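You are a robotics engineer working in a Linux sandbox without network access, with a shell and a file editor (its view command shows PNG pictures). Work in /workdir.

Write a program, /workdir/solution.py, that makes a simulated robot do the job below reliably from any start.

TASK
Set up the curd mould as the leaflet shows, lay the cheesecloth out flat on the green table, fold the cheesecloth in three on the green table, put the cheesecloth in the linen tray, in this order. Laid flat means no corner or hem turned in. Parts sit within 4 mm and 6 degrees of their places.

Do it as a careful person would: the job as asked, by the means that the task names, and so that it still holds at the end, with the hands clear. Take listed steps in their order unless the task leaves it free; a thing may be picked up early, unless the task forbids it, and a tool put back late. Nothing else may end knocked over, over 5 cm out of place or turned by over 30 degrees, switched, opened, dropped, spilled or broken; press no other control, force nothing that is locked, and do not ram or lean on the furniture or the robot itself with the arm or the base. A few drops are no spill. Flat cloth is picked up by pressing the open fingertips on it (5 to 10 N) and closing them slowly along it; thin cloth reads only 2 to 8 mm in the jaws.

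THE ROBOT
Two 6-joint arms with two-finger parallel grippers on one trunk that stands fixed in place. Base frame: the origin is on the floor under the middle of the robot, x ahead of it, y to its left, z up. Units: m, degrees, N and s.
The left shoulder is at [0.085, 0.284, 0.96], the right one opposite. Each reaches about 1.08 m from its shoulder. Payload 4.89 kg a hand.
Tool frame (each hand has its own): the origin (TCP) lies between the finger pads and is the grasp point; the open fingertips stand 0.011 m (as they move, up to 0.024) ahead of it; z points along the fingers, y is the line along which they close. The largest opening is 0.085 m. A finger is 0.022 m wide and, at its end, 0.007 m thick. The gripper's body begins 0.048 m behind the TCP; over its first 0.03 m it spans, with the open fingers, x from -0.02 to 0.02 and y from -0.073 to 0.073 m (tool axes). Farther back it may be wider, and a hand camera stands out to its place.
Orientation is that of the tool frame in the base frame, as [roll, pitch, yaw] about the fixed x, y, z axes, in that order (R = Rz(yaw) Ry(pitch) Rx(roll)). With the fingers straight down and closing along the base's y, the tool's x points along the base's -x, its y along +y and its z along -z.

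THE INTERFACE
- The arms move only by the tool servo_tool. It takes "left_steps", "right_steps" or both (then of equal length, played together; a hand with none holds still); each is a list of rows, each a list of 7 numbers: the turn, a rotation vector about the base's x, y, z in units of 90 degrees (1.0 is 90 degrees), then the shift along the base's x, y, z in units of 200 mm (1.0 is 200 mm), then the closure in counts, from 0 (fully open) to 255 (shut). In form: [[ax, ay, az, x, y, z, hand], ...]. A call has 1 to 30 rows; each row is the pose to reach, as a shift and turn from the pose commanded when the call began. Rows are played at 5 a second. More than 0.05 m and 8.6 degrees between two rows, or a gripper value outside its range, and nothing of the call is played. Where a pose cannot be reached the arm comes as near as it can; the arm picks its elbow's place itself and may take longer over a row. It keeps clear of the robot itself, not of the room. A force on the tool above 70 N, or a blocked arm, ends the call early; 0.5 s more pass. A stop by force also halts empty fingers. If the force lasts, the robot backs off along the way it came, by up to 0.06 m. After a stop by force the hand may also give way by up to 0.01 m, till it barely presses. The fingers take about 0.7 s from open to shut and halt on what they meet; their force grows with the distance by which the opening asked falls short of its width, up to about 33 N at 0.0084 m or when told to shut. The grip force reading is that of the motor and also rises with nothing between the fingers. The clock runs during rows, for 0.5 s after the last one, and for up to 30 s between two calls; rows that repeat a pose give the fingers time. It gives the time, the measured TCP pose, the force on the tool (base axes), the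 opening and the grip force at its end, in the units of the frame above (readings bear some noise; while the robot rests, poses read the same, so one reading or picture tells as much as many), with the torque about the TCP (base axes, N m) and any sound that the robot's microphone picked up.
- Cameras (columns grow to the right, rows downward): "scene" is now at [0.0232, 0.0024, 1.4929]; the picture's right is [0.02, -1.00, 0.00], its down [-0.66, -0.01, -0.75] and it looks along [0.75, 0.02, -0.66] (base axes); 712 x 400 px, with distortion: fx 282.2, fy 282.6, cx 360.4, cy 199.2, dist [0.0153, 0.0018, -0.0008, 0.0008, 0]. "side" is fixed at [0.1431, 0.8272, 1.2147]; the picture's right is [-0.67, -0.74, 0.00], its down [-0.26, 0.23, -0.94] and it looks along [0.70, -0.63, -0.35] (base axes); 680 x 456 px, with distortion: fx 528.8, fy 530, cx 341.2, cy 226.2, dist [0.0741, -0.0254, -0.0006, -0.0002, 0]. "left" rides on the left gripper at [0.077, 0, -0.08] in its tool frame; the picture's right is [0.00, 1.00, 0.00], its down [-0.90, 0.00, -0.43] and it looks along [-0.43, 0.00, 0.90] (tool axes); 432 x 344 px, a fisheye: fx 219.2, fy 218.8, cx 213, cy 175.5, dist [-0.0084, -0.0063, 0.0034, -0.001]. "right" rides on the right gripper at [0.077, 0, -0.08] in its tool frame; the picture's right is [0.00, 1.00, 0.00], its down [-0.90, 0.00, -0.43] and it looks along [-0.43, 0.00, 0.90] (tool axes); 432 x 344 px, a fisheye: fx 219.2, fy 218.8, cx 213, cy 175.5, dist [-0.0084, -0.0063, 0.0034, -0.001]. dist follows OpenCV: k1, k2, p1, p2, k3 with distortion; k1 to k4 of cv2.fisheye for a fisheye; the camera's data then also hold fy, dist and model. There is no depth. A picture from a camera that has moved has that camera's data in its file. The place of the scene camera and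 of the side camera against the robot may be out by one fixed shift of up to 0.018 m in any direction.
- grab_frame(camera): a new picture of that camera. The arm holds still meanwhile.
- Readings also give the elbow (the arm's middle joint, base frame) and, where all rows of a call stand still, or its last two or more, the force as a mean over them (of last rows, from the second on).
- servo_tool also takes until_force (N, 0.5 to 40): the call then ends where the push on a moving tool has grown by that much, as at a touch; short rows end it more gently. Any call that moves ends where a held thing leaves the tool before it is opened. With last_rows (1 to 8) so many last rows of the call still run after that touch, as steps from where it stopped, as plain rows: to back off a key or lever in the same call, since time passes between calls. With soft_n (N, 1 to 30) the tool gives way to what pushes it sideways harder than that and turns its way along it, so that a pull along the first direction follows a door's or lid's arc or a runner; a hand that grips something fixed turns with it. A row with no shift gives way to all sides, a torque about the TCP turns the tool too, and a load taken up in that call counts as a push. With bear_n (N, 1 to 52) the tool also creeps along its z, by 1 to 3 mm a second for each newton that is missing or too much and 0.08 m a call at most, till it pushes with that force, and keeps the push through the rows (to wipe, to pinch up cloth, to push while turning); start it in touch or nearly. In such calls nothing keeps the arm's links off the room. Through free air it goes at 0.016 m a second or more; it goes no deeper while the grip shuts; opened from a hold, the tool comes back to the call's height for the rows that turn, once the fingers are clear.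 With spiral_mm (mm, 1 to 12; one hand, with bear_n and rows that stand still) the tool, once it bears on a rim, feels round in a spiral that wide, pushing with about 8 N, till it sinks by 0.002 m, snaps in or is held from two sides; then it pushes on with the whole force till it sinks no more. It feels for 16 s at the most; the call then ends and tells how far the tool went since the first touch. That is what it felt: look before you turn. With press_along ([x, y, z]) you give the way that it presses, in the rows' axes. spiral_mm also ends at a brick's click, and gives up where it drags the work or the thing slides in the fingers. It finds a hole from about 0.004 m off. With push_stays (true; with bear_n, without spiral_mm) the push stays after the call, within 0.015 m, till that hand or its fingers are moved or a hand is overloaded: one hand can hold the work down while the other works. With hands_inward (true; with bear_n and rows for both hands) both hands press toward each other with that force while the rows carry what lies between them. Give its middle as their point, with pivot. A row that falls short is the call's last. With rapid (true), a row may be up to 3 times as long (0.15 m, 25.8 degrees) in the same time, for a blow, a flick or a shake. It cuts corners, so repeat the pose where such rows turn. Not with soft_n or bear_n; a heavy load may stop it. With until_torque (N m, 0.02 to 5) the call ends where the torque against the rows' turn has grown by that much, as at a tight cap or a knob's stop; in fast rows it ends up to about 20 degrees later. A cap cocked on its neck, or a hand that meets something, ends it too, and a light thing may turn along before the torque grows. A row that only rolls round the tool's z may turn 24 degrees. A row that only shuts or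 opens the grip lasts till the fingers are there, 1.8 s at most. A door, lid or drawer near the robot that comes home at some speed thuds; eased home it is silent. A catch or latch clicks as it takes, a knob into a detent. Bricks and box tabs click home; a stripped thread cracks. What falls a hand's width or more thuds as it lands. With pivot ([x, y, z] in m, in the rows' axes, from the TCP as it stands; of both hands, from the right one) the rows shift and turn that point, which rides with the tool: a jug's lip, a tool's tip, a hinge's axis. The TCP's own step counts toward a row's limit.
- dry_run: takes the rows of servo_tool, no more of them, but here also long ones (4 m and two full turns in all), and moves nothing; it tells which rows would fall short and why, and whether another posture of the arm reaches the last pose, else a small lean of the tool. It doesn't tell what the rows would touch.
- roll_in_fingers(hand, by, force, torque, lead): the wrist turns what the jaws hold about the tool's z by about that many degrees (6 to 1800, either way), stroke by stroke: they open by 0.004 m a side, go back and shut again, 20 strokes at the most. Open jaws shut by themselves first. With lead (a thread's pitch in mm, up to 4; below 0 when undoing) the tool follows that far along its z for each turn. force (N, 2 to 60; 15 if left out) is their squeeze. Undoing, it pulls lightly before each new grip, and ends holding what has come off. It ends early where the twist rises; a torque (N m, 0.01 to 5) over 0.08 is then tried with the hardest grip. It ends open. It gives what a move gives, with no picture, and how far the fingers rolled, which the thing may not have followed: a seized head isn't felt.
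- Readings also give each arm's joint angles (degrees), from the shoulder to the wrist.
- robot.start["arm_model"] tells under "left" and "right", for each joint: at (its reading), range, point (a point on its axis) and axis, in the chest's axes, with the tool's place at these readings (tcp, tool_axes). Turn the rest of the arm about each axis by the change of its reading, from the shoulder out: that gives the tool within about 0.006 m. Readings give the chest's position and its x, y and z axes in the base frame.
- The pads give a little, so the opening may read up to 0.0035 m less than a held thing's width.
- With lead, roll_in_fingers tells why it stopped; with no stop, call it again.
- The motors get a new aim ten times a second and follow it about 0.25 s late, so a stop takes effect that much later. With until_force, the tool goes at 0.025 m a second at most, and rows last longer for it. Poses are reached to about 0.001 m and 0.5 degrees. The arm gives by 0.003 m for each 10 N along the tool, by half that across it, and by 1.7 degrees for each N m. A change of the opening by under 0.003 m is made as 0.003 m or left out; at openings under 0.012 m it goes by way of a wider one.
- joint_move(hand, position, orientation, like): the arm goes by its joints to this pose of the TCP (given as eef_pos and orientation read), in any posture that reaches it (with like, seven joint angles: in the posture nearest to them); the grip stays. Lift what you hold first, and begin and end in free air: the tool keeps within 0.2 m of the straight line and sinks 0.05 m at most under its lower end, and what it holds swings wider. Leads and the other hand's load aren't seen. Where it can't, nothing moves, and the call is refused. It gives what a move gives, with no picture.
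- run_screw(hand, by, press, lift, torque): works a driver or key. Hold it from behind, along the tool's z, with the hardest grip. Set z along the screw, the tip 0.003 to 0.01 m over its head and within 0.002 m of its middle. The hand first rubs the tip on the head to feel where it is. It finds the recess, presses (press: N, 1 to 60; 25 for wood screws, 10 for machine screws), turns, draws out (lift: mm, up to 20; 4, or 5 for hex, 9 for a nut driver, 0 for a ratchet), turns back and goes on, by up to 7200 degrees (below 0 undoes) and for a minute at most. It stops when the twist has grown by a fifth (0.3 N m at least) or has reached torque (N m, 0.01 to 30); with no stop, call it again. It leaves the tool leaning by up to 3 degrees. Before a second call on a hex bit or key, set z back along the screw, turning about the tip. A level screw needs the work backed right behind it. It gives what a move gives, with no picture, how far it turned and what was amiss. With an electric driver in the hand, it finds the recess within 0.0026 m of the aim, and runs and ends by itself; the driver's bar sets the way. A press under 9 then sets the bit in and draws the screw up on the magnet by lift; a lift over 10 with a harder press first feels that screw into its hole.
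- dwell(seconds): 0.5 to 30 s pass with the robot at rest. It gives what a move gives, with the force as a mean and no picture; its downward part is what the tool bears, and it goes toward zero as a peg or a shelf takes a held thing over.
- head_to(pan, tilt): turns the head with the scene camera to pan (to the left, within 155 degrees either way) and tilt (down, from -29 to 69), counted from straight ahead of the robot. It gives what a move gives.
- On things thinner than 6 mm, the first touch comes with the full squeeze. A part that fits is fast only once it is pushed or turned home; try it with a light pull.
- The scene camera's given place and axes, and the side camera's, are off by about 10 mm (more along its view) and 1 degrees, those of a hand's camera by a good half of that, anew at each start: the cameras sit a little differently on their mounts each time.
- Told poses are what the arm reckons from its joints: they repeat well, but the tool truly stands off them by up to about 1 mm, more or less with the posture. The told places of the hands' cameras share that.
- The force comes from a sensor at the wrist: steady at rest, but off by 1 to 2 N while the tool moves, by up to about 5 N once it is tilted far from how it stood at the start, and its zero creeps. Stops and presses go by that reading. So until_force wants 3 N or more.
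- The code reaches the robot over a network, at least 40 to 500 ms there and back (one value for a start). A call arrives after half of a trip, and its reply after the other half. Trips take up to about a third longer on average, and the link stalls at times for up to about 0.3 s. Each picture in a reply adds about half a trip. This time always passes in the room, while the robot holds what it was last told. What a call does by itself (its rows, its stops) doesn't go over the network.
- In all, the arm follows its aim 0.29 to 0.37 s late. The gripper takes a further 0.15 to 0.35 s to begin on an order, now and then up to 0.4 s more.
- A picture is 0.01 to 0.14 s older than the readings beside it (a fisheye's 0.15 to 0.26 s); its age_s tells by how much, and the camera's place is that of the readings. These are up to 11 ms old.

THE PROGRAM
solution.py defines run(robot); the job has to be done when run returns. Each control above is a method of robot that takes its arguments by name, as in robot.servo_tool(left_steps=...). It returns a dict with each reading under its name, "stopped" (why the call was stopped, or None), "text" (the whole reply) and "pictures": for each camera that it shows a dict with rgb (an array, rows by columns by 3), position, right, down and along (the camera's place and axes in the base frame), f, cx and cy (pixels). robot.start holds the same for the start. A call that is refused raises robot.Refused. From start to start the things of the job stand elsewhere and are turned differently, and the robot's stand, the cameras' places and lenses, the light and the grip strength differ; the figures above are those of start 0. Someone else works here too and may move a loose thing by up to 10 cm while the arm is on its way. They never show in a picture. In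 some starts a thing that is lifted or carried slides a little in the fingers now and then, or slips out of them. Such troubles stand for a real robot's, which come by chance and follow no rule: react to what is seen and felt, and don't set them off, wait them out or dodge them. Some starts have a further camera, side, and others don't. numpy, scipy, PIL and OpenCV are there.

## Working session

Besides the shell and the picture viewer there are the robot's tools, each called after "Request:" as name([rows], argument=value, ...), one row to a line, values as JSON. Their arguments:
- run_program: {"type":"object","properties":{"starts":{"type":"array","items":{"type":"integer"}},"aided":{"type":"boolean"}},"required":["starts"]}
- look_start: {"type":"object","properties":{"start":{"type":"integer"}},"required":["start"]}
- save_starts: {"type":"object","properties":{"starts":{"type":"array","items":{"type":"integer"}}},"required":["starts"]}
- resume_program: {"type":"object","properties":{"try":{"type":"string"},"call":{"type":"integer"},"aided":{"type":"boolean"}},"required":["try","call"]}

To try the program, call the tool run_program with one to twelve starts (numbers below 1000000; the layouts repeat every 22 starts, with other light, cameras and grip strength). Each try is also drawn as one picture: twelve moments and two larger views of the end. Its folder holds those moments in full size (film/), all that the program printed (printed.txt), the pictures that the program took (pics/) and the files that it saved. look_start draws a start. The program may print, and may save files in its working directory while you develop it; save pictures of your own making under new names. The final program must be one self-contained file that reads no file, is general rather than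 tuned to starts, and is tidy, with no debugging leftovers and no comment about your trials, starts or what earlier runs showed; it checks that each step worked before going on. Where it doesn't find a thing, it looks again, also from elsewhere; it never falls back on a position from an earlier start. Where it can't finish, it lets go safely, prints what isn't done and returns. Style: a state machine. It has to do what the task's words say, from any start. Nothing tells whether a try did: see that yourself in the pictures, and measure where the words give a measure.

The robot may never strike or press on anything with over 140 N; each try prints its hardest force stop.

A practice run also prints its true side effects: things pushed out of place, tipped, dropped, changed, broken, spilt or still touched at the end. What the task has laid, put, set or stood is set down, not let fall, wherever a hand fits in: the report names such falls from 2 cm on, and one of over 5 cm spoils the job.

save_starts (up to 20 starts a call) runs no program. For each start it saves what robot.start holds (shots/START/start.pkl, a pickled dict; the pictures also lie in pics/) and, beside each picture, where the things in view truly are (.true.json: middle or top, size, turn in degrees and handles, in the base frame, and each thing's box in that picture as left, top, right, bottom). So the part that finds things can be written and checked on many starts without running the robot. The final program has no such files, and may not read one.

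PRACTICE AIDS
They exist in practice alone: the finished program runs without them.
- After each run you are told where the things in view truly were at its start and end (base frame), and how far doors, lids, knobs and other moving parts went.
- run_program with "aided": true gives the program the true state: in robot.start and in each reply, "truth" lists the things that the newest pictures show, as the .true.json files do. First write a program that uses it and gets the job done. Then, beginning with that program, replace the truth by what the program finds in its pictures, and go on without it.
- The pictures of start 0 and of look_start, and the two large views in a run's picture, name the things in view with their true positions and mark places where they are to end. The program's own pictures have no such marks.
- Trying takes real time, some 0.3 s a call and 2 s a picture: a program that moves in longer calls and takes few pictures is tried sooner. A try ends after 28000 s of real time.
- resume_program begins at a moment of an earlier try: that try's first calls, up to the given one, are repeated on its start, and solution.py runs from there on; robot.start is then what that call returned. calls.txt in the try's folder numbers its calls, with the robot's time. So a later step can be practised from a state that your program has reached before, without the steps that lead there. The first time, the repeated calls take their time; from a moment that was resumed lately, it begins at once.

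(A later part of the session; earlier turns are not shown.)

```bash
cd /workdir; ls; ls dev dev/src; wc -l dev/src/*; cat dev/build.py; cat dev/hooks.py
```

```text
dev
pics
runs
shots
solution.py
start0
v
dev:
build.py
cam.py
e10.py
e11.py
e12.py
e13.py
e14.py
e15.py
e16.py
e2.py
e3.py
e4.py
e5.py
e6.py
e7.py
e8.py
e9.py
hooks.py
last.py
lib0.py
load.py
looks.py
sheet.py
src
strip.py
t_arm.py
t_cal.py
t_dims.py
t_flat.py
t_held.py
t_leaf.py
t_spot.py
t_trials.py
x1.py
x2.py
x3.py
x4.py

dev/src:
a0_head.py
b1_camera.py
b2_things.py
c1_arms.py
d1_cloth.py
e1_room.py
f1_parts.py
g1_handler.py
h1_job.py
   36 dev/src/a0_head.py
   75 dev/src/b1_camera.py
  147 dev/src/b2_things.py
  191 dev/src/c1_arms.py
  151 dev/src/d1_cloth.py
  171 dev/src/e1_room.py
  135 dev/src/f1_parts.py
  216 dev/src/g1_handler.py
  109 dev/src/h1_job.py
 1231 total
"""build.py [final | extra.py ...] [RUN:look]"""
import sys,glob,pickle
s=''.join(open(f).read()+'\n' for f in sorted(glob.glob('/workdir/dev/src/*.py'))).rstrip()+'\n'
if sys.argv[1:]!=['final']:
    s+=open('/workdir/dev/hooks.py').read()
    for a in sys.argv[1:]:
        if ':' in a:
            r,k=a.split(':'); L=pickle.load(open(f'/workdir/runs/{r}/looks.pkl','rb'))[int(k)]
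            s+='\nif START == %s: RESUME = %r\n'%(r.split('start')[1],{'room':L['room'],'call':L['call']}); print(r,'call',L['call'])
        else: s+='\n'+open('/workdir/dev/'+a).read()
compile(s,'solution.py','exec'); open('/workdir/solution.py','w').write(s)

# ======== development hooks
import os, time, pickle, json, traceback
np.set_printoptions(precision=3, suppress=True, linewidth=200)
_LOG = open('log.txt', 'w'); _T0 = time.time(); _N = [0]; START = int(os.getcwd().split('start')[-1])
def note(*a): print(*a, file=_LOG, flush=True)
_TRUTH = {}
def _truth(o):
    for t in o.get('truth', []): _TRUTH[t['name']] = t
class _Robot:
    def __init__(s, r): s._r = r; s.start = r.start; s.Refused = r.Refused; _truth(r.start)
    def __getattr__(s, name):
        f = getattr(s._r, name)
        def call(**k):
            o = f(**k); _N[0] += 1; _truth(o)
            if name == 'servo_tool':
                hs = [h for h in HANDS if h + '_steps' in k]
                note('#%d t=%.0f r=%.0f' % (_N[0], o['time_s'], time.time() - _T0), 'n%d' % len(k[hs[0] + '_steps']), ','.join(x for x in k if 'steps' not in x and x != 'press_along'),
                     *['%s %s F%s w%.4f g%.0f' % (h[0].upper(), o[h + '_eef_pos'], o[h + '_wrist_force'], o[h + '_width'], o[h + '_grip_force']) for h in hs], o['stopped'] or '', *[v for x, v in o.items() if 'out of reach' in x])
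            elif name == 'grab_frame':
                fn = sorted(f for f in os.listdir('pics') if f.endswith('png'))[-1] if os.path.isdir('pics') else ''
                _PICS.append(fn)
            return o
        return call
_PICS = []
_NAMES = {'board': 'draining board', 'mould': 'white curd mould', 'follower': 'wooden follower', 'tray': 'linen tray'}
def _err(th):
    t = _TRUTH.get(_NAMES[th.kind])
    if not t: return '%s %s seen %.2f' % (th.kind, th.foot, th.seen)
    c = th.placed([0, 0, TOPS[th.kind] / 2])
    return '%s err %s tilt %.1f/%s seen %.2f' % (th.kind, np.round((c - t['centre']) * 1000, 1), th.tilt, t.get('tilt'), th.seen)
def _wrap(cls, name, after=None, before=None):
    f = getattr(cls, name)
    def g(s, *a, **k):
        if before: before(s, *a, **k)
        r = f(s, *a, **k)
        if after: after(s, r, *a, **k)
        return r
    setattr(cls, name, g)
_wrap(Room, 'refit', lambda s, r, *a: note('   refit', _PICS[-1], _err(r)))
_wrap(Room, 'find', lambda s, r, *a: note('   found', _PICS[-1], _err(r)))
_wrap(Room, 'calibrate', lambda s, r, k: note('   calib', _err(s.things[k]), np.degrees(s.mounts[WATCHER[k]][:3]), s.mounts[WATCHER[k]][3:] * 1000, s.level))
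_wrap(Room, 'measure_table', lambda s, r, *a: note('   table', s.edge, s.end, s.lane(), [(x.xy - x.half) for x in s.leaflet[::3]]))
_LOOKS = []; _SUM = []
def _vs(v):
    t = _LOOKS[-1]['truth'] if _LOOKS else None; k = ''
    if t:
        d = size(np.array(t['own_corners'])[:, :2] - v.xy)
        k = ''.join('c%d' % i for i in np.flatnonzero(d < 0.025))
    return '%s(%.2f,%.2f h%.0f a%.0f l%.2f)' % (k, *v.xy, v.height * 1000, v.angle, v.likeness)
def _look(s, c):
    t = _TRUTH.get('cheesecloth'); n = len(c.sights)
    _LOOKS.append(dict(pics=_PICS[-n:], truth=t, call=_N[0], room={k: v for k, v in vars(s).items() if k != 'arms'}))
    note('   LOOK', len(_LOOKS) - 1, _PICS[-n], 'area %.2f' % (c.area / CLOTH ** 2), c.sides, 'flat', c.lies_flat(), t and (t['lies_open'], t['top_z'], t['own_corners']), *[_vs(v) for v in c.vertices if v.likeness > 0.1])
    _SUM.append('%d' % round(100 * c.area / CLOTH ** 2))
    pickle.dump(_plain(_LOOKS), open('looks.pkl', 'wb'))
def _plain(x):
    if isinstance(x, Thing): return ('Thing', x.kind, x.foot.tolist(), x.turn.as_rotvec().tolist())
    if isinstance(x, Solid): return ('Solid', x.xy.tolist(), float(x.top), x.half.tolist())
    if isinstance(x, dict): return {k: _plain(v) for k, v in x.items()}
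    if isinstance(x, list): return [_plain(v) for v in x]
    if isinstance(x, np.ndarray): return ('array', x.tolist())
    if isinstance(x, np.generic): return x.item()
    return x
def _unplain(x):
    if isinstance(x, tuple) and x[0] == 'Thing': return Thing(x[1], x[2], Rot.from_rotvec(x[3]))
    if isinstance(x, tuple) and x[0] == 'Solid': return Solid(*x[1:])
    if isinstance(x, tuple) and x[0] == 'array': return np.array(x[1])
    if isinstance(x, dict): return {k: _unplain(v) for k, v in x.items()}
    if isinstance(x, list): return [_unplain(v) for v in x]
    return x
_wrap(Room, 'look_at_cloth', _look)
def _pinched(s, r, pinches, **k):
    note('   PINCH', r, *['%s %s yaw %.0f lean %.0f %s' % (h, p.pose.tip[:2], p.pose.yaw, size(p.pose.lean), _vs(p.vertex) if p.vertex else '') for h, p in pinches.items()])
    _SUM.append('[' + ' '.join((_vs(p.vertex).split('(')[0] or 'x' if p.vertex else '') + ('+' if h in r else '-') for h, p in pinches.items()) + ']')
    if _LOOKS: _LOOKS[-1]['pinch'] = [[h, p.pose.tip[:2].tolist(), p.inward.tolist(), h in r] for h, p in pinches.items()]; pickle.dump(_plain(_LOOKS), open('looks.pkl', 'wb'))
_wrap(Handler, 'pinch', _pinched)
_wrap(Handler, 'spread', lambda s, r, yaws, away: (note('   SPREAD', r, away, yaws), _SUM.append(('E' if away else 'N') if r else 'fail')))
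_wrap(Handler, 'trail', lambda s, r, h: _SUM.append('T'))
_wrap(Fitter, 'take', lambda s, r, t: _SUM.append(t.kind[0] + ('+' if r else '-')))
_wrap(Fitter, 'set_into', lambda s, r, k: _SUM.append('in' if r else 'NOTIN'))
for _s in [n for n, f in vars(Job).items() if callable(f) and n not in ('__init__', 'run')]:
    _wrap(Job, _s, before=lambda s, *a, _s=_s: note('==', _s))
RESUME = None
def dev_job(robot):
    job = Job(_Robot(robot))
    if RESUME:
        vars(job.room).update(_unplain(RESUME['room'])); _N[0] = RESUME['call']
    return job
def main(job): job.run()
def run(robot):
    job = dev_job(robot)
    try: main(job)
    except Exception as e:
        note(traceback.format_exc()); _SUM.append('EXC ' + repr(e)[:80])
    note('SUM', *_SUM); print(*_SUM, '| done', job.done, 'real %.0f' % (time.time() - _T0))
```

```bash
cd /workdir; cat dev/src/a0_head.py dev/src/b1_camera.py dev/src/b2_things.py
```

```text
import collections
import functools
import itertools

import cv2
import numpy as np
from scipy import ndimage
from scipy.optimize import least_squares
from scipy.spatial.transform import Rotation as Rot


def unit(vector):
    vector = np.asarray(vector, float)
    return vector / (np.linalg.norm(vector, axis=-1, keepdims=True) + 1e-12)


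def size(vector):
    return np.linalg.norm(vector, axis=-1)


def heading(degrees):
    """The level unit vector at this angle from x."""
    return np.stack([np.cos(np.radians(degrees)), np.sin(np.radians(degrees))], -1)


def bearing(vector):
    return np.degrees(np.arctan2(vector[1], vector[0]))


def left_of(vector):
    return np.stack([-vector[..., 1], vector[..., 0]], -1)


def wrap(degrees, period=360):
    return (degrees + period / 2) % period - period / 2


# ---------------------------------------------------------------- pictures

class View:
    """One picture of a hand camera (a fisheye), with the mount's error taken out."""

    def __init__(self, picture, mount_error=np.zeros(6)):
        self.picture = picture
        self.rgb = np.asarray(picture['rgb'])
        self.focal = np.array([picture['f'], picture['fy']])
        self.middle = np.array([picture['cx'], picture['cy']])
        self.dist = np.array(picture['dist'], float)
        told = Rot.from_matrix(np.array([picture[k] for k in ('right', 'down', 'along')]).T)
        self.place = np.array(picture['position']) + told.apply(mount_error[3:])
        self.axes = (told * Rot.from_rotvec(mount_error[:3])).as_matrix()

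    def project(self, points):
        """Base-frame points to pixels."""
        q = (np.asarray(points, float) - self.place) @ self.axes
        r = np.hypot(q[..., 0], q[..., 1]) + 1e-12
        angle = np.arctan2(r, q[..., 2])
        bent = angle * np.polyval([*self.dist[::-1], 1.0], np.minimum(angle, 1.3) ** 2)
        return self.middle + self.focal * q[..., :2] * (bent / r)[..., None]

    def on_level(self, points, z):
        """Where the rays through these points meet the level z."""
        rays = np.asarray(points, float) - self.place
        return self.place + rays * ((z - self.place[2]) / rays[..., 2])[..., None]

    def clear(self, pixels):
        """Which pixels show the room, and not the rim of the lens or the hand's own fingers."""
        u, v = np.moveaxis((pixels - self.middle) / self.focal, -1, 0)
        rows, columns = self.rgb.shape[:2]
        inside = (pixels > 2).all(-1) & (pixels < [columns - 3, rows - 3]).all(-1) & (np.hypot(u, v) < 0.98)
        beside = (np.abs(u) > 0.2) & (v < 0.37) if self.picture.get('shut') else (np.abs(u) < 0.26) & (v < 0.48)
        return inside & ((v < 0.15) | beside)

    def colours(self, pixels):
        """The colours at pixels (an array of rows by columns by 2)."""
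        return np.maximum(cv2.remap(self.rgb.astype(np.float32), pixels.astype(np.float32), None, cv2.INTER_CUBIC), 1.0)

    def sample(self, points):
        """The colours at base-frame points (an array of rows by columns by 3), and which are in view."""
        pixels = self.project(points)
        return self.colours(pixels), self.clear(pixels)

    def green(self):
        """The table's colour in this picture, scaled to a green of 1."""
        rgb = self.rgb[::3, ::3].reshape(-1, 3).astype(float)
        rgb = rgb[(rgb[:, 1] > 45) & (rgb[:, 0] < 0.83 * rgb[:, 1]) & (rgb[:, 2] < 0.88 * rgb[:, 1])]
        return np.median(rgb / rgb[:, 1:2], axis=0) if len(rgb) > 200 else np.array([0.67, 1.0, 0.73])

    def not_table(self, colours):
        """Red beyond the table's share of it, over green: 0 on the table in sun or shade, 0.3 on white, more on wood."""
        return (colours[..., 0] - self.green[0] * colours[..., 1]) / (colours[..., 1] + 8)


class Chart:
    """A level grid seen from above: rows run along x, columns along y."""

    def __init__(self, x0, x1, y0, y1, z, step):
        self.origin, self.z, self.step = np.array([x0, y0]), z, step
        x, y = np.meshgrid(np.arange(x0, x1, step), np.arange(y0, y1, step), indexing='ij')
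        self.points = np.dstack([x, y, np.full_like(x, z)])
        self.xy = self.points[..., :2]

    def place(self, pixels):
        """(column, row) to (x, y)."""
        return self.origin + np.asarray(pixels, float)[..., ::-1] * self.step

    def read(self, layer, xy):
        """A layer's values at places (x, y)."""
        at = np.moveaxis((np.asarray(xy, float) - self.origin) / self.step, -1, 0)
        return ndimage.map_coordinates(np.asarray(layer, np.float32), at, order=1, mode='nearest')

# ---------------------------------------------------------------- rigid things

def circle(radius, z):
    return np.c_[radius * heading(np.arange(0, 360, 10)), np.full(36, z)]


def block(length, width, low, high):
    return np.array([[x * length / 2, y * width / 2, z] for x in (-1, 1) for y in (-1, 1) for z in (low, high)])


SHAPES = {                               # convex bodies as they show in a picture, standing on z = 0
    'board': block(0.131, 0.131, 0.003, 0.018),
    'mould': np.r_[circle(0.0395, 0.002), circle(0.0472, 0.059)],
    'follower': np.r_[circle(0.039, 0.011), circle(0.039, 0.013)],
    'tray': block(0.40, 0.211, 0.004, 0.028),
}


class Thing:
    """A rigid thing: its kind, the middle of its foot, its turn, and the share of its outline that was seen."""

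    def __init__(self, kind, foot, turn=Rot.identity(), seen=0.0):
        self.kind, self.foot, self.turn, self.seen = kind, np.array(foot, float), turn, seen
        self.xy = self.foot[:2]
        self.yaw = bearing(turn.apply([1, 0, 0]))
        self.up = turn.apply([0, 0, 1])
        self.tilt = np.degrees(np.arccos(min(self.up[2], 1.0)))

    def moved(self, change):
        """Shifted by change[:3] and turned about its foot by the rotation vector change[3:6]."""
        return Thing(self.kind, self.foot + change[:3], Rot.from_rotvec(change[3:6]) * self.turn)

    def placed(self, local):
        return self.foot + self.turn.apply(local)

    def outline(self, view):
        """Points of its outline in a view (in its own axes), and the outward normals in the picture."""
        shape = SHAPES[self.kind]
        flat = view.on_level(self.placed(shape), view.place[2] - 0.2)[:, :2]
        hull = shape[cv2.convexHull((flat * 1000).astype(np.float32), returnPoints=False)[:, 0]]
        points, along = [], []
        for a, b in zip(hull, np.roll(hull, -1, axis=0)):
            count = max(1, int(size(b - a) / 0.007)) if self.kind != 'mould' or a[2] == b[2] else 0
            points += [a + (b - a) * (i + 0.5) / count for i in range(count)]
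            along += [unit(b - a) * 0.001] * count
        points = np.array(points)
        pixels = view.project(self.placed(points))
        normals = left_of(unit(view.project(self.placed(points + along)) - pixels))
        outward = np.sign(np.sum(normals * (pixels - pixels.mean(axis=0))))
        return points, normals * outward

    def edges(self, view, reach):
        """The picture's edges within so many pixels of its outline: own points, pixels, normals, share found."""
        points, normals = self.outline(view)
        pixels = view.project(self.placed(points))
        steps = np.arange(-reach - 3, reach + 3.1, 0.5)
        across = pixels[:, None] + normals[:, None] * steps[:, None]
        colours = ndimage.gaussian_filter1d(view.colours(across), 1.5, axis=1)
        if self.kind == 'mould':
            signal = colours[..., 2]
            fits = (signal[:, :-12] > 1.5 * signal[:, 12:]) & (view.not_table(colours[:, :-12]) > 0.15)
        else:
            signal = colours[..., 0] - (1.0 if view.picture.get('shut') else view.green[0]) * colours[..., 1]
            hue = view.not_table(colours)
            fits = (hue[:, :-12] > 0.5) & (hue[:, 12:] < (0.42 if view.picture.get('shut') else 0.2))
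        fall = -np.gradient(signal, axis=1)
        best = 6 + np.argmax(fall[:, 6:-6] * fits, axis=1)
        rows = np.arange(len(points))
        near = best[:, None] + np.arange(-3, 4)
        weights = np.maximum(fall[rows[:, None], near], 0) ** 2 + 1e-9
        offsets = (steps[near] * weights).sum(axis=1) / weights.sum(axis=1)
        in_view = view.clear(across).all(axis=1)
        found = fits[rows, best - 6] & in_view
        close = np.abs(offsets) < max(1.5, 0.3 / size(self.foot - view.place))
        return (points[found], (pixels + normals * offsets[:, None])[found], normals[found],
                np.sum(found & close) / max(in_view.sum(), len(points) / 2))


STANDING = np.array([0.05, 0.05, 1e-4, 1e-3, 1e-3, 0.3])      # how far a fit may shift and turn a thing
LOOSE = np.array([0.02, 0.02, 0.006, 0.1, 0.1, 0.3])
MOUNT_PLAY = np.array([0.009, 0.009, 0.009, 0.005, 0.005, 0.009])


def fit_outline(thing, pictures, mount_error, play=STANDING, calibrate=False):
    """Move a thing till its outline matches the pictures; with calibrate, the camera on its mount too."""
    guess = np.r_[np.zeros(7), mount_error if calibrate else []]

    def unpack(guess):
        error = guess[7:] if calibrate else mount_error
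        return thing.moved(guess[:6]), [View(picture, error) for picture in pictures], error

    def misses(guess, edges):
        moved, views, error = unpack(guess)
        out = [guess[:6] / play, guess[6:7] / 0.0003, error / MOUNT_PLAY]
        for view, (points, pixels, normals, _) in zip(views, edges):
            if len(points):
                out.append(((view.project(moved.placed(points)) - pixels) * normals).sum(axis=1) + 1000 * guess[6])
        return np.concatenate(out)

    for reach in (14, 8, 4, 3):
        moved, views, _ = unpack(guess)
        edges = [moved.edges(view, reach) for view in views]
        guess = least_squares(misses, guess, args=(edges,), loss='cauchy', f_scale=reach / 4, x_scale='jac',
                              max_nfev=20).x
    moved, views, error = unpack(guess)
    moved.seen = min(moved.edges(view, 3)[3] for view in views)
    return moved, error


def colour_layers(view, chart):
    """Where a chart shows bare table, wood and white, and where it is in view."""
    colours, seen = view.sample(chart.points)
    hue, blue = view.not_table(colours), colours[..., 2] / colours[..., 1] - view.green[2]
    table = seen & (np.abs(hue) < 0.15) & (np.abs(blue) < 0.14)
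    return table, seen & (hue > 0.55), seen & (hue > 0.15) & (hue < 0.55) & (blue > 0.03), seen


def guesses(kind, view, level, count=3):
    """The likeliest places of a thing: its colour within its footprint, and green table all round."""
    shape = SHAPES[kind]
    x, y = view.place[:2]
    chart = Chart(x - 0.4, x + 0.5, y - 0.5, y + 0.5, level + shape[:, 2].mean(), 0.005)
    table, wood, white, seen = colour_layers(view, chart)
    inner, outer = ((layer + 0.5 * ~seen).astype(np.float32) for layer in (white if kind == 'mould' else wood, table))
    half = np.abs(shape[:, :2]).max(axis=0)
    span = np.arange(-(size(half) // chart.step) - 6, size(half) // chart.step + 7) * chart.step
    grid = np.dstack(np.meshgrid(span, span, indexing='ij'))
    yaws = {'board': np.arange(0, 90, 7.5), 'tray': np.arange(-90, 90, 4.0)}.get(kind, [0.0])
    scores = []
    for yaw in yaws:
        local = np.abs(np.dstack([grid @ heading(yaw), grid @ heading(yaw + 90)]))
        beyond = (local - half).max(axis=2) if len(yaws) > 1 else size(local) - half[0]
        inside, around = beyond < -0.003, (beyond > 0.006) & (beyond < 0.025)
        scores.append(cv2.filter2D(inner, -1, inside / inside.sum()) + cv2.filter2D(outer, -1, around / around.sum()))
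    best = np.max(scores, axis=0)
    peaks = np.argwhere((best == ndimage.maximum_filter(best, 9)) & (best > 1.45))
    peaks = sorted(peaks, key=lambda peak: -best[tuple(peak)])[:count]
    return [Thing(kind, [*chart.xy[i, j], level],
                  Rot.from_euler('z', yaws[int(np.argmax([score[i, j] for score in scores]))], degrees=True))
            for i, j in peaks]


def spot(kind, picture, mount_error, level):
    """The thing of this kind that stands on the table in a picture, or None."""
    fits = [fit_outline(guess, [picture], mount_error)[0] for guess in guesses(kind, View(picture, mount_error), level)]
    return max((fit for fit in fits if fit.seen > 0.62), key=lambda fit: fit.seen, default=None)
```

```bash
cd /workdir; cat dev/src/c1_arms.py
```

```text
# ---------------------------------------------------------------- arms

HANDS = ('left', 'right')
SIDE = {'left': 1, 'right': -1}
OTHER = {'left': 'right', 'right': 'left'}
TIP = 0.0237                             # the shut fingertips stand this far ahead of the TCP
OPEN, SHUT = 0.085, -0.01
FINGERS_DOWN = Rot.from_euler('xyz', [180, 0, 180], degrees=True)
PRESS = dict(bear_n=7, press_along=[0, 0, -1])


class Blocked(Exception):
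    """An arm didn't get where it was sent."""


class Pose:
    """A hand's pose: where its shut fingertips are, its yaw (0: closing along y, camera toward the robot),
    the level direction in which the fingers lean (its length in degrees), and the opening."""

    def __init__(self, tip, yaw=0.0, lean=(0.0, 0.0), opening=OPEN):
        self.tip, self.yaw, self.lean, self.opening = np.array(tip, float), yaw, np.array(lean, float), opening
        self.turn = (Rot.from_rotvec([self.lean[1], -self.lean[0], 0], degrees=True)
                     * Rot.from_euler('z', yaw, degrees=True) * FINGERS_DOWN)
        self.along = self.turn.apply([0, 0, 1])
        self.tcp = self.tip - TIP * self.along

    @staticmethod
    def of(tcp, turn, opening, near_yaw):
        along = turn.apply([0, 0, 1])
        lean = unit(along[:2]) * np.degrees(np.arccos(min(-along[2], 1.0)))
        yaw = np.degrees((Pose(tcp, 0, lean).turn.inv() * turn).as_rotvec()[2])
        return Pose(tcp + TIP * along, near_yaw + wrap(-yaw - near_yaw), lean, opening)

    def but(self, **changes):
        return Pose(**{**dict(tip=self.tip, yaw=self.yaw, lean=self.lean, opening=self.opening), **changes})

    def shifted(self, xy=(0, 0), z=0.0):
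        return self.but(tip=self.tip + [*xy, z])

    def at_height(self, z):
        return self.but(tip=[*self.tip[:2], z])

    def toward(self, other, share):
        return Pose(*(a + (b - a) * share for a, b in ((self.tip, other.tip), (self.yaw, other.yaw),
                                                       (self.lean, other.lean), (self.opening, other.opening))))

    def balls(self):
        """The hand as balls: their middles and radii. The first four are the fingers."""
        half = max(self.opening, 0) / 2
        balls = np.array([[0, half + 0.003, 0.012, 0.011], [0, -half - 0.003, 0.012, 0.011],
                          [0, half + 0.013, -0.02, 0.015], [0, -half - 0.013, -0.02, 0.015],
                          [0, 0.053, -0.063, 0.022], [0, -0.053, -0.063, 0.022], [0.08, 0, -0.095, 0.028],
                          [0, 0, -0.1, 0.045], [0, 0, -0.16, 0.05], [0, 0, -0.22, 0.055]])
        return self.tcp + self.turn.apply(balls[:, :3]), balls[:, 3]


def shoulder(hand):
    """Where the arm's first two axes cross."""
    return np.array([0.06, 0.42 * SIDE[hand], 0.96])


def wrist_joints(hand, pose):
    """Where the three wrist joints are, from the hand inward, and the bearing of the plane in which the arm bends."""
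    last = pose.tcp - 0.242 * pose.along
    out = last - shoulder(hand)
    plane = bearing(out) + SIDE[hand] * np.degrees(np.arcsin(min(0.134 / size(out[:2]), 1.0)))
    across = np.r_[heading(plane + 90), 0]
    middle = last - 0.1 * unit(np.cross(pose.along, across))
    return last, middle, middle - across * (out @ across), plane


def within_reach(hand, pose, stretch=0.8):
    """Whether the elbow stays bent and the last joint off its stops."""
    _, _, first, plane = wrist_joints(hand, pose)
    return size(first - shoulder(hand)) < stretch and abs(pose.yaw - plane) < 160


def reaching(hand, pose, level=False, stretch=0.8):
    """The pose with the least lean that the arm reaches, or None. With level, the fingertips stay equally high."""
    outward = unit((pose.tip - shoulder(hand))[:2])
    way = heading(pose.yaw) * np.sign(heading(pose.yaw) @ outward) if level else outward
    for lean in range(0, 27 if level else 66, 2):
        leaned = pose.but(lean=pose.lean + way * lean)
        if within_reach(hand, leaned, stretch):
            return leaned
    return None


def arm_balls(hand, pose):
    """The hand, the wrist and the forearm as balls."""
    last, middle, first, plane = wrist_joints(hand, pose)
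    back = shoulder(hand) - first
    upward = np.cross(np.r_[heading(plane + 90), 0], unit(back))
    elbow = first + 0.48 * back + upward * np.sqrt(max(0.408 ** 2 - (size(back) / 2) ** 2, 0))
    chain = [last, last - 0.03 * pose.along, (last + middle) / 2, middle, middle + 0.3 * (middle - last),
             *np.linspace(middle, first, 3)[1:], *np.linspace(first, elbow, 8)[1:]]
    middles, radii = pose.balls()
    return np.r_[middles, chain], np.r_[radii, np.full(len(chain), 0.055)]


def gap_between(poses):
    """The least gap between the two arms."""
    (a, radius_a), (b, radius_b) = (arm_balls(hand, poses[hand]) for hand in HANDS)
    return (size(a[:, None] - b) - radius_a[:, None] - radius_b).min()


class Solid:
    """An upright block with rounded corners that the hands keep off."""

    def __init__(self, xy, top, half=(0.0, 0.0), yaw=0.0, radius=0.0):
        self.xy, self.top, self.half, self.yaw, self.radius = np.array(xy), top, np.array(half), yaw, radius

    def beside(self, xy):
        """How far places lie outside its footprint."""
        local = np.abs((np.asarray(xy) - self.xy) @ heading(np.array([self.yaw, self.yaw + 90])).T) - self.half
        return size(np.maximum(local, 0)) + np.minimum(local.max(axis=-1), 0) - self.radius

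    def distance(self, points):
        beyond = np.stack([self.beside(points[:, :2]), points[:, 2] - self.top], -1)
        return size(np.maximum(beyond, 0)) + np.minimum(beyond.max(axis=-1), 0)


def room_for(pose, solids, level):
    """The least gap between the hand and the solids, or between its body and the table."""
    middles, radii = pose.balls()
    return min([(solid.distance(middles) - radii).min() for solid in solids] + [(middles[:, 2] - radii)[4:].min() - level])


class Arms:
    """Moves the hands through poses and keeps the newest readings."""

    def __init__(self, robot):
        self.robot, self.reading = robot, robot.start
        self.yaws = {hand: 0.0 for hand in HANDS}
        self.openings = {hand: SHUT if self.width(hand) < 0.013 else self.width(hand) for hand in HANDS}

    def width(self, hand):
        return self.reading[hand + '_width']

    def force(self, hand):
        return np.array(self.reading[hand + '_wrist_force'])

    def pose(self, hand):
        turn = Rot.from_euler('xyz', self.reading[hand + '_orientation'], degrees=True)
        return Pose.of(np.array(self.reading[hand + '_eef_pos']), turn, self.openings[hand], self.yaws[hand])

    def picture(self, hand):
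        return {**self.robot.grab_frame(camera=hand)['pictures'][hand], 'shut': self.width(hand) < 0.04}

    def go(self, *legs, **options):
        """Play legs, each a dict of poses by hand, with 'step' (m a row) and 'rows' (at least) if wanted.
        A hand leans where it wouldn't reach otherwise.
        Returns whether a touch asked for by until_force ended it."""
        hands = [hand for hand in HANDS if any(hand in leg for leg in legs)]
        path = [{hand: self.pose(hand) for hand in hands}]
        for leg in legs:
            aims = {hand: leg.get(hand, path[-1][hand]) for hand in hands}
            ends = {hand: (path[-1][hand], reaching(hand, aim, stretch=0.808) or aim) for hand, aim in aims.items()}
            rows = max(leg.get('rows', 1), *(int(np.ceil(max(
                max(size(b.tip - a.tip), size(b.tcp - a.tcp)) / leg.get('step', 0.044),
                np.hypot(b.yaw - a.yaw, size(b.lean - a.lean)) / 7.5))) for a, b in ends.values()))
            path += [{hand: a.toward(b, (i + 1) / rows) for hand, (a, b) in ends.items()} for i in range(rows)]
        for first in range(1, len(path), 30):
            if self.play(path[first:first + 30], options):
                return True
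        return False

    def play(self, path, options):
        steps = {}
        for hand in path[0]:
            now = self.pose(hand)
            steps[hand + '_steps'] = [
                [*map(float, (row[hand].turn * now.turn.inv()).as_rotvec(degrees=True) / 90),
                 *map(float, (row[hand].tcp - now.tcp) / 0.2),
                 float(np.interp(row[hand].opening, [SHUT, 0.005, 0.036, 0.0675, OPEN], [255, 217, 148, 54, 0]))]
                for row in path]
        self.reading = self.robot.servo_tool(**steps, **options)
        missed = 0.0
        for hand, aim in path[-1].items():
            self.yaws[hand], self.openings[hand] = aim.yaw, aim.opening
            off = self.pose(hand).tip - aim.tip
            missed = max(missed, size(off[:2] if 'bear_n' in options else off))
        if self.reading['stopped'] and 'until_force' in options:
            return True
        if self.reading['stopped'] or missed > 0.015:
            raise Blocked(self.reading['stopped'] or 'out of reach')
        return False

    def stay(self, hands, rows, **options):
        return self.go({**{hand: self.pose(hand) for hand in hands}, 'rows': rows}, **options)
```

```bash
cd /workdir; cat dev/src/d1_cloth.py dev/src/e1_room.py
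```

```text
# ---------------------------------------------------------------- the cloth in a picture

CLOTH = 0.316                            # the cheesecloth's side
MARGIN = (0.031, 0.049)                  # the first blue line runs this far inside a hem


class Vertex:
    """A point that juts out of the cloth's outline, with how much it looks like one of the cloth's own corners."""

    def __init__(self, xy, arms, likeness, height=0.0):
        self.xy, self.arms, self.likeness, self.height = xy, arms, likeness, height
        self.inward = unit(arms[0] + arms[1])
        self.angle = np.degrees(np.arccos(np.clip(arms[0] @ arms[1], -1, 1)))


class Sight:
    """The cloth as one view shows it, drawn on a chart at the table's level."""

    def __init__(self, view, chart, hidden):
        self.view, self.chart = view, chart
        colours, self.seen = view.sample(chart.points)
        colours = cv2.GaussianBlur(colours, (0, 0), 0.8)
        red, green, blue = np.moveaxis(colours, -1, 0)
        self.table = self.seen & (np.abs(view.not_table(colours)) < 0.13) & (blue / green < view.green[2] + 0.1)
        pale = self.seen & ~hidden & ((blue - view.green[2] * green) / (green + 15) > 0.085) & (red < 1.2 * green)
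        pale = ndimage.binary_opening(ndimage.binary_closing(pale, iterations=2), iterations=2)
        labels, count = ndimage.label(pale)
        areas = np.bincount(labels.ravel(), minlength=2)[1:] * chart.step ** 2
        self.mask = ndimage.binary_fill_holes(labels == 1 + np.argmax(areas)) if count else pale
        self.area = self.mask.sum() * chart.step ** 2
        self.blueness = (blue - red) / (blue + red)
        self.outline = np.zeros((0, 2))
        self.vertices = []
        if self.area > 0.002:
            self.blueness -= np.percentile(self.blueness[self.mask], 35)
            self.outline = self.trace()
            self.vertices = self.find_vertices()

    def trace(self):
        """The outline, a point every millimetre."""
        contours = cv2.findContours(self.mask.astype(np.uint8), cv2.RETR_EXTERNAL, cv2.CHAIN_APPROX_NONE)[0]
        points = ndimage.gaussian_filter1d(self.chart.place(max(contours, key=len)[:, 0]), 1.2, axis=0, mode='wrap')
        length = np.r_[0, np.cumsum(size(np.diff(points, axis=0)))]
        return np.stack([np.interp(np.arange(0, length[-1], 0.001), length, points[:, k]) for k in (0, 1)], -1)

    def find_vertices(self):
        points = self.outline
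        back, ahead = np.roll(points, 16, axis=0) - points, np.roll(points, -16, axis=0) - points
        sharpness = np.sum(unit(back) * unit(ahead), axis=1)
        sharpness[self.chart.read(self.mask, points + 0.006 * unit(unit(back) + unit(ahead))) < 0.5] = -1
        peaks = (sharpness == ndimage.maximum_filter1d(sharpness, 25, mode='wrap')) & (sharpness > -0.8)
        return [self.vertex(index) for index in np.flatnonzero(peaks) if self.shows(points[index])]

    def shows(self, xy):
        return self.chart.read(self.seen, xy + 0.015 * heading(np.arange(0, 360, 45))).min() > 0.5

    def raised(self, xy, heights):
        """Where what shows at xy on the chart truly is, if it stands so high over the table."""
        return xy + np.outer(heights, self.view.place[:2] - xy) / (self.view.place[2] - self.chart.z)

    def vertex(self, index):
        tip, arms, middles, bends = self.outline[index], [], [], []
        for way in (-1, 1):
            side = self.outline.take(index + way * np.arange(5, 27), axis=0, mode='wrap')
            arm = np.linalg.svd(side - side.mean(axis=0))[2][0]
            arms.append(arm * np.sign(arm @ (side.mean(axis=0) - tip)))
            middles.append(side.mean(axis=0))
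            bends.append(np.std(side @ left_of(arm)))
        vertex = Vertex(tip, arms, 0.0)
        if 60 < vertex.angle < 120:
            reach = np.linalg.solve(np.transpose([arms[0], -arms[1]]), middles[1] - middles[0])
            meet = middles[0] + reach[0] * arms[0]
            shape = (np.exp(-((vertex.angle - 90) / 20) ** 2) * np.exp(-(max(bends) / 0.0014) ** 2)
                     * np.exp(-(max(size(meet - tip) - 0.0035, 0) / 0.003) ** 2))
            lines = [self.line_inside(meet, a, b) for a, b in (arms, arms[::-1])]
            vertex = Vertex(meet if size(meet - tip) < 0.007 else tip, arms,
                            shape * self.plain(meet, arms) * (0.15 + 0.3 * sum(lines) + 0.25 * min(lines)))
        return vertex

    def line_inside(self, tip, hem, across):
        """How clearly (0 to 1) a blue line runs beside a hem at the cloth's margin."""
        depths = np.arange(0.022, 0.058, 0.001)
        places = tip + depths[:, None, None] * across + np.arange(0.005, 0.026, 0.002)[None, :, None] * hem
        profile = np.mean((self.chart.read(self.blueness, places) * self.chart.read(self.mask, places)), axis=1)
        ridge = profile[7:-7] - np.maximum(profile[:-14], profile[14:])
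        return float(np.clip(ridge[(depths[7:-7] > MARGIN[0]) & (depths[7:-7] < MARGIN[1])].max() / 0.05, 0, 1))

    def plain(self, tip, arms):
        """How free of blue (0 to 1) the square between a corner and its first lines is."""
        steps = np.arange(0.004, 0.027, 0.002)
        places = tip + steps[:, None, None] * arms[0] + steps[None, :, None] * arms[1]
        return float(np.clip(1.5 - np.percentile(self.chart.read(self.blueness, places), 93) / 0.04, 0, 1))


class Cloth:
    """The cloth as several views show it together: its footprint, and its vertices with their heights."""

    def __init__(self, sights):
        self.sights, self.chart = sights, sights[0].chart
        shown, denied = (np.any(layers, axis=0) for layers in
                         zip(*((sight.mask, sight.table & ~sight.mask) for sight in sights)))
        self.mask = shown & ~denied
        self.area = self.mask.sum() * self.chart.step ** 2
        self.found = self.area > 0.002
        if self.found:
            self.points = self.chart.xy[self.mask]
            self.middle = self.points.mean(axis=0)
            self.box = cv2.boxPoints(cv2.minAreaRect(self.points.astype(np.float32))).astype(float)
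            self.sides = size(self.box - np.roll(self.box, 1, axis=0))[:2]
            self.vertices = self.merge_vertices()

    def merge_vertices(self):
        heights = np.arange(0, 0.05, 0.002)
        left = sorted(((vertex, sight, sight.raised(vertex.xy, heights)) for sight in self.sights
                       for vertex in sight.vertices), key=lambda entry: (-round(entry[0].likeness, 1), entry[0].angle))
        merged = []
        while left:
            vertex, sight, ray = left.pop(0)
            misses = np.array([np.min([size(entry[2] - ray) for entry in left if entry[1] is other]
                                      + [np.full(len(heights), 0.008)], axis=0) for other in self.sights])
            k = np.argmin(misses.sum(axis=0) + 0.04 * heights)
            same = [(vertex, sight, ray)] + [entry for entry in left if size(entry[2][k] - ray[k]) < 0.008]
            left = [entry for entry in left if size(entry[2][k] - ray[k]) >= 0.008]
            best = sorted([entry[0].likeness for entry in same] + [0.0])[-2:]
            if all(size(ray[k] - other.xy) > 0.015 for other in merged):
                merged.append(Vertex(np.mean([entry[2][k] for entry in same], axis=0), vertex.arms, np.mean(best), heights[k]))
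        return merged

    def corners(self):
        """Its outermost points toward the corners of the box round it, in their order."""
        depths = self.points @ unit(unit(self.box - np.roll(self.box, 1, 0)) + unit(self.box - np.roll(self.box, -1, 0))).T
        tips = [self.points[depth > depth.max() - 0.003].mean(axis=0) for depth in depths.T]
        return [Vertex(tip, [unit(tips[i - 1] - tip), unit(tips[i - 3] - tip)],
                       max([vertex.likeness for vertex in self.vertices if size(vertex.xy - tip) < 0.012], default=0.0))
                for i, tip in enumerate(tips)]

    def lies_flat(self):
        """Whether it covers its whole square, with four square corners lying low."""
        if self.area < 0.92 * CLOTH ** 2 or len(self.vertices) < 4:
            return False
        corners = self.corners()
        places = np.array([corner.xy for corner in corners])
        return (size(places - np.roll(places, 1, axis=0)).min() > CLOTH - 0.022
                and size(places - np.roll(places, 2, axis=0)).min() > 1.414 * CLOTH - 0.02
                and all(abs(corner.angle - 90) < 20 and corner.height < 0.02 for corner in corners))

    def lies_folded(self):
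        """Whether it is a tidy strip, a third as wide as it is long."""
        return (abs(self.sides.min() - CLOTH / 3) < 0.025 and abs(self.sides.max() - CLOTH) < 0.03
                and self.area > 0.8 * self.sides.prod())

# ---------------------------------------------------------------- the table and what stands on it

USUAL_LEVEL = 0.74                       # only to aim the first look; the table's height is then felt
LOOKOUTS = {'left': [(0.80, 0.30), (0.72, 0.42), (0.76, 0.10), (0.86, 0.40)],
            'right': [(0.80, -0.27), (0.74, -0.45), (0.74, -0.05), (0.84, -0.35)]}
TOPS = {'board': 0.026, 'mould': 0.058, 'follower': 0.045, 'tray': 0.03}
WATCHER = {'board': 'left', 'mould': 'left', 'follower': 'left', 'tray': 'right'}


class Missing(Exception):
    """Something can't be found or reached."""


class Room:
    """What is known of the table and the things on it, and the looks that find them."""

    def __init__(self, arms):
        self.arms = arms
        self.level = USUAL_LEVEL
        self.mounts = {hand: np.zeros(6) for hand in HANDS}
        self.things = {}
        self.leaflet = []
        self.edge = self.end = None      # x of the table's near edge, y of its left end

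    def view(self, hand):
        return View(self.arms.picture(hand), self.mounts[hand])

    def hover(self, hand, xy, height, yaw=0.0):
        """A pose with open fingers over a place, leaning as far as reach and the wall at the table's end ask."""
        lean = 0.0 if self.end is None else np.clip(200 * (xy[1] - self.end + 0.17), 0, 30)
        pose = reaching(hand, Pose([*xy, self.level + height], yaw, (0, lean)))
        if pose is None:
            raise Missing('a place is out of reach')
        return pose

    def rest(self, hand):
        return Pose([0.56, 0.4 * SIDE[hand], self.level + 0.28])

    def travel(self, poses, height=0.14):
        """Go to poses by way of free air."""
        starts = {hand: self.arms.pose(hand) for hand in poses}
        legs = [{hand: pose.at_height(max(pose.tip[2], self.level + height)) for hand, pose in ends.items()}
                for ends in (starts, poses)]
        self.arms.go(*legs, poses)

    def feel_level(self):
        """Touch a bare spot of the table to learn its height."""
        self.travel({hand: self.hover(hand, LOOKOUTS[hand][0], 0.31) for hand in HANDS})
        chart = Chart(0.5, 0.9, -0.6, 0.1, self.level, 0.005)
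        bare = ndimage.distance_transform_edt(np.pad(ndimage.binary_closing(
            colour_layers(self.view('right'), chart)[0], iterations=2), 1))[1:-1, 1:-1] * chart.step
        if bare.max() < 0.05:
            raise Missing('no bare spot on the table')
        above = self.hover('right', chart.xy[np.unravel_index(np.argmax(bare), bare.shape)], 0.07).but(opening=SHUT)
        self.travel({'right': above})
        if not self.arms.go({'right': above.shifted(z=-0.14), 'step': 0.005}, until_force=4):
            raise Missing('the table')
        self.arms.stay(['right'], 3, bear_n=4, press_along=[0, 0, -1])
        self.level = self.arms.pose('right').tip[2]
        self.arms.go({'right': above})

    def calibrate(self, kind):
        """Find a thing from above, then learn the camera's place on the hand by looking at it from three sides."""
        hand = WATCHER[kind]
        height, ahead = (0.12, 0.025) if kind == 'board' else (0.24, 0.0)
        for lookout in LOOKOUTS[hand]:
            self.travel({hand: self.hover(hand, lookout, 0.31)})
            pictures = [self.arms.picture(hand)]
            for guess in guesses(kind, View(pictures[0]), self.level, count=1):
                for yaw in (-85, 0, 85):
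                    self.travel({hand: self.hover(hand, guess.xy + ahead * heading(yaw), height, yaw)}, height)
                    pictures.append(self.arms.picture(hand))
                thing, error = fit_outline(guess, pictures, np.zeros(6), calibrate=True)
                if thing.seen > 0.45:
                    self.things[kind], self.mounts[hand] = thing, error
                    return View(pictures[0], error)
        raise Missing('the ' + kind)

    def measure_table(self, view):
        """The table's near edge and left end, and where the leaflet stands."""
        chart = Chart(0.4, 1.15, view.place[1] - 0.45, view.place[1] + 0.6, self.level, 0.003)
        table, _, white, _ = colour_layers(view, chart)
        table = ndimage.binary_opening(table, iterations=2)
        self.edge = float(np.median(chart.xy[np.argmax(table, axis=0), 0, 0][table.any(axis=0)]))
        self.end = float(np.percentile(chart.xy[table][:, 1], 99.8))
        for mould in guesses('mould', view, self.level):
            white &= ~self.covered(view, chart, [mould], 0.012)
        labels = ndimage.label(ndimage.binary_opening(white, iterations=1))[0]
        for label in range(1, labels.max() + 1):
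            points = chart.xy[labels == label]
            front = np.percentile(points[:, 0], 1)
            foot = points[points[:, 0] < front + 0.025, 1]
            if np.ptp(foot) > 0.12 and front > self.things['board'].xy[0] and foot.max() > self.things['board'].xy[1]:
                self.leaflet += [Solid([front + 0.1 + back, foot.min() + 0.25], self.level + top, (0.1, 0.25))
                                 for back, top in ((0.0, 0.09), (0.03, 0.18), (0.06, 0.27))]

    def covered(self, view, chart, things, margin):
        """The part of a chart that things hide from a view."""
        hidden = np.zeros(chart.xy.shape[:2], np.uint8)
        for thing in things:
            flat = view.on_level(thing.placed(SHAPES[thing.kind]), chart.z)[:, :2]
            cv2.fillConvexPoly(hidden, cv2.convexHull(np.int32((flat - chart.origin)[:, ::-1] / chart.step)), 1)
        return ndimage.distance_transform_edt(1 - hidden) * chart.step < margin if things else hidden > 0

    def refit(self, thing, picture, play=STANDING):
        return fit_outline(thing, [picture], self.mounts[WATCHER[thing.kind]], play)[0]

    def find(self, kind):
        """Look for a thing on the table: where it was, then from the lookouts, and last from close above it."""
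        hand = WATCHER[kind]
        height, ahead = (0.26, 0.0) if kind == 'tray' else (0.13, 0.035)
        lookouts = list(LOOKOUTS[hand])
        thing = self.things.pop(kind, None)
        for _ in range(8):
            if thing is None and not lookouts:
                break
            self.travel({hand: self.hover(hand, lookouts.pop(0), 0.31) if thing is None
                         else self.hover(hand, thing.xy + [ahead, 0], height)}, 0.13)
            was, thing = thing, spot(kind, self.arms.picture(hand), self.mounts[hand], self.level)
            if was is not None and thing is not None and size(thing.xy - was.xy) < 0.03:
                self.things[kind] = thing
                return thing
        raise Missing('the ' + kind)

    def solids(self, without=()):
        """What the hands have to keep off."""
        solids = list(self.leaflet)
        for kind, thing in self.things.items():
            if kind in without:
                continue
            top, half = thing.foot[2] + TOPS[kind], SHAPES[kind][:, :2].max(axis=0)
            if kind == 'follower':
                solids += [Solid(thing.xy, top, radius=0.013), Solid(thing.xy, thing.foot[2] + 0.013, radius=half[0])]
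            else:
                solids.append(Solid(thing.xy, top, radius=half[0]) if kind == 'mould' else Solid(thing.xy, top, half, thing.yaw))
        return solids

    def allows(self, hand, pose, without=()):
        return pose is not None and within_reach(hand, pose) and room_for(pose, self.solids(without), self.level) > 0.004

    def toward(self, hand, start, aim):
        """The pose farthest along the way from start to aim that things leave room for."""
        way = [start.toward(aim, share) for share in np.linspace(0, 1, 21)[1:]]
        return [start, *itertools.takewhile(lambda pose: room_for(pose, self.solids(), self.level) > 0.002, way)][-1]

    def lane(self):
        """The y of the right and left bounds of the free stretch of table between the tray and the board."""
        tray, board = (self.things[kind].placed(SHAPES[kind])[:, 1] for kind in ('tray', 'board'))
        return tray.max(), board.min()

    def sight(self, hand, chart):
        view = self.view(hand)
        hidden = self.covered(view, chart, [self.things[kind] for kind in ('mould',) if kind in self.things], 0.006)
        for solid in self.leaflet[:1]:
            hidden |= solid.beside(chart.xy) < 0.012
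        hidden |= (chart.xy[..., 0] < self.edge - 0.002) | (chart.xy[..., 1] < self.things['tray'].xy[1] - 0.11)
        return Sight(view, chart, hidden)

    def look_at_cloth(self):
        """Look over the lane with both hands, from its near and from its far part."""
        middle = np.mean(self.lane())
        chart = Chart(self.edge - 0.03, self.edge + 0.55, middle - 0.36, middle + 0.36, self.level + 0.001, 0.00125)
        sights = []
        for ahead, height in ((0.31, 0.17), (0.13, 0.17), (0.2, 0.29)):
            self.travel({hand: self.hover(hand, [self.edge + ahead, middle + 0.11 * SIDE[hand]], height) for hand in HANDS})
            sights += [self.sight(hand, chart) for hand in HANDS]
        cloth = Cloth(sights)
        if not cloth.found:
            raise Missing('the cheesecloth')
        return cloth
```

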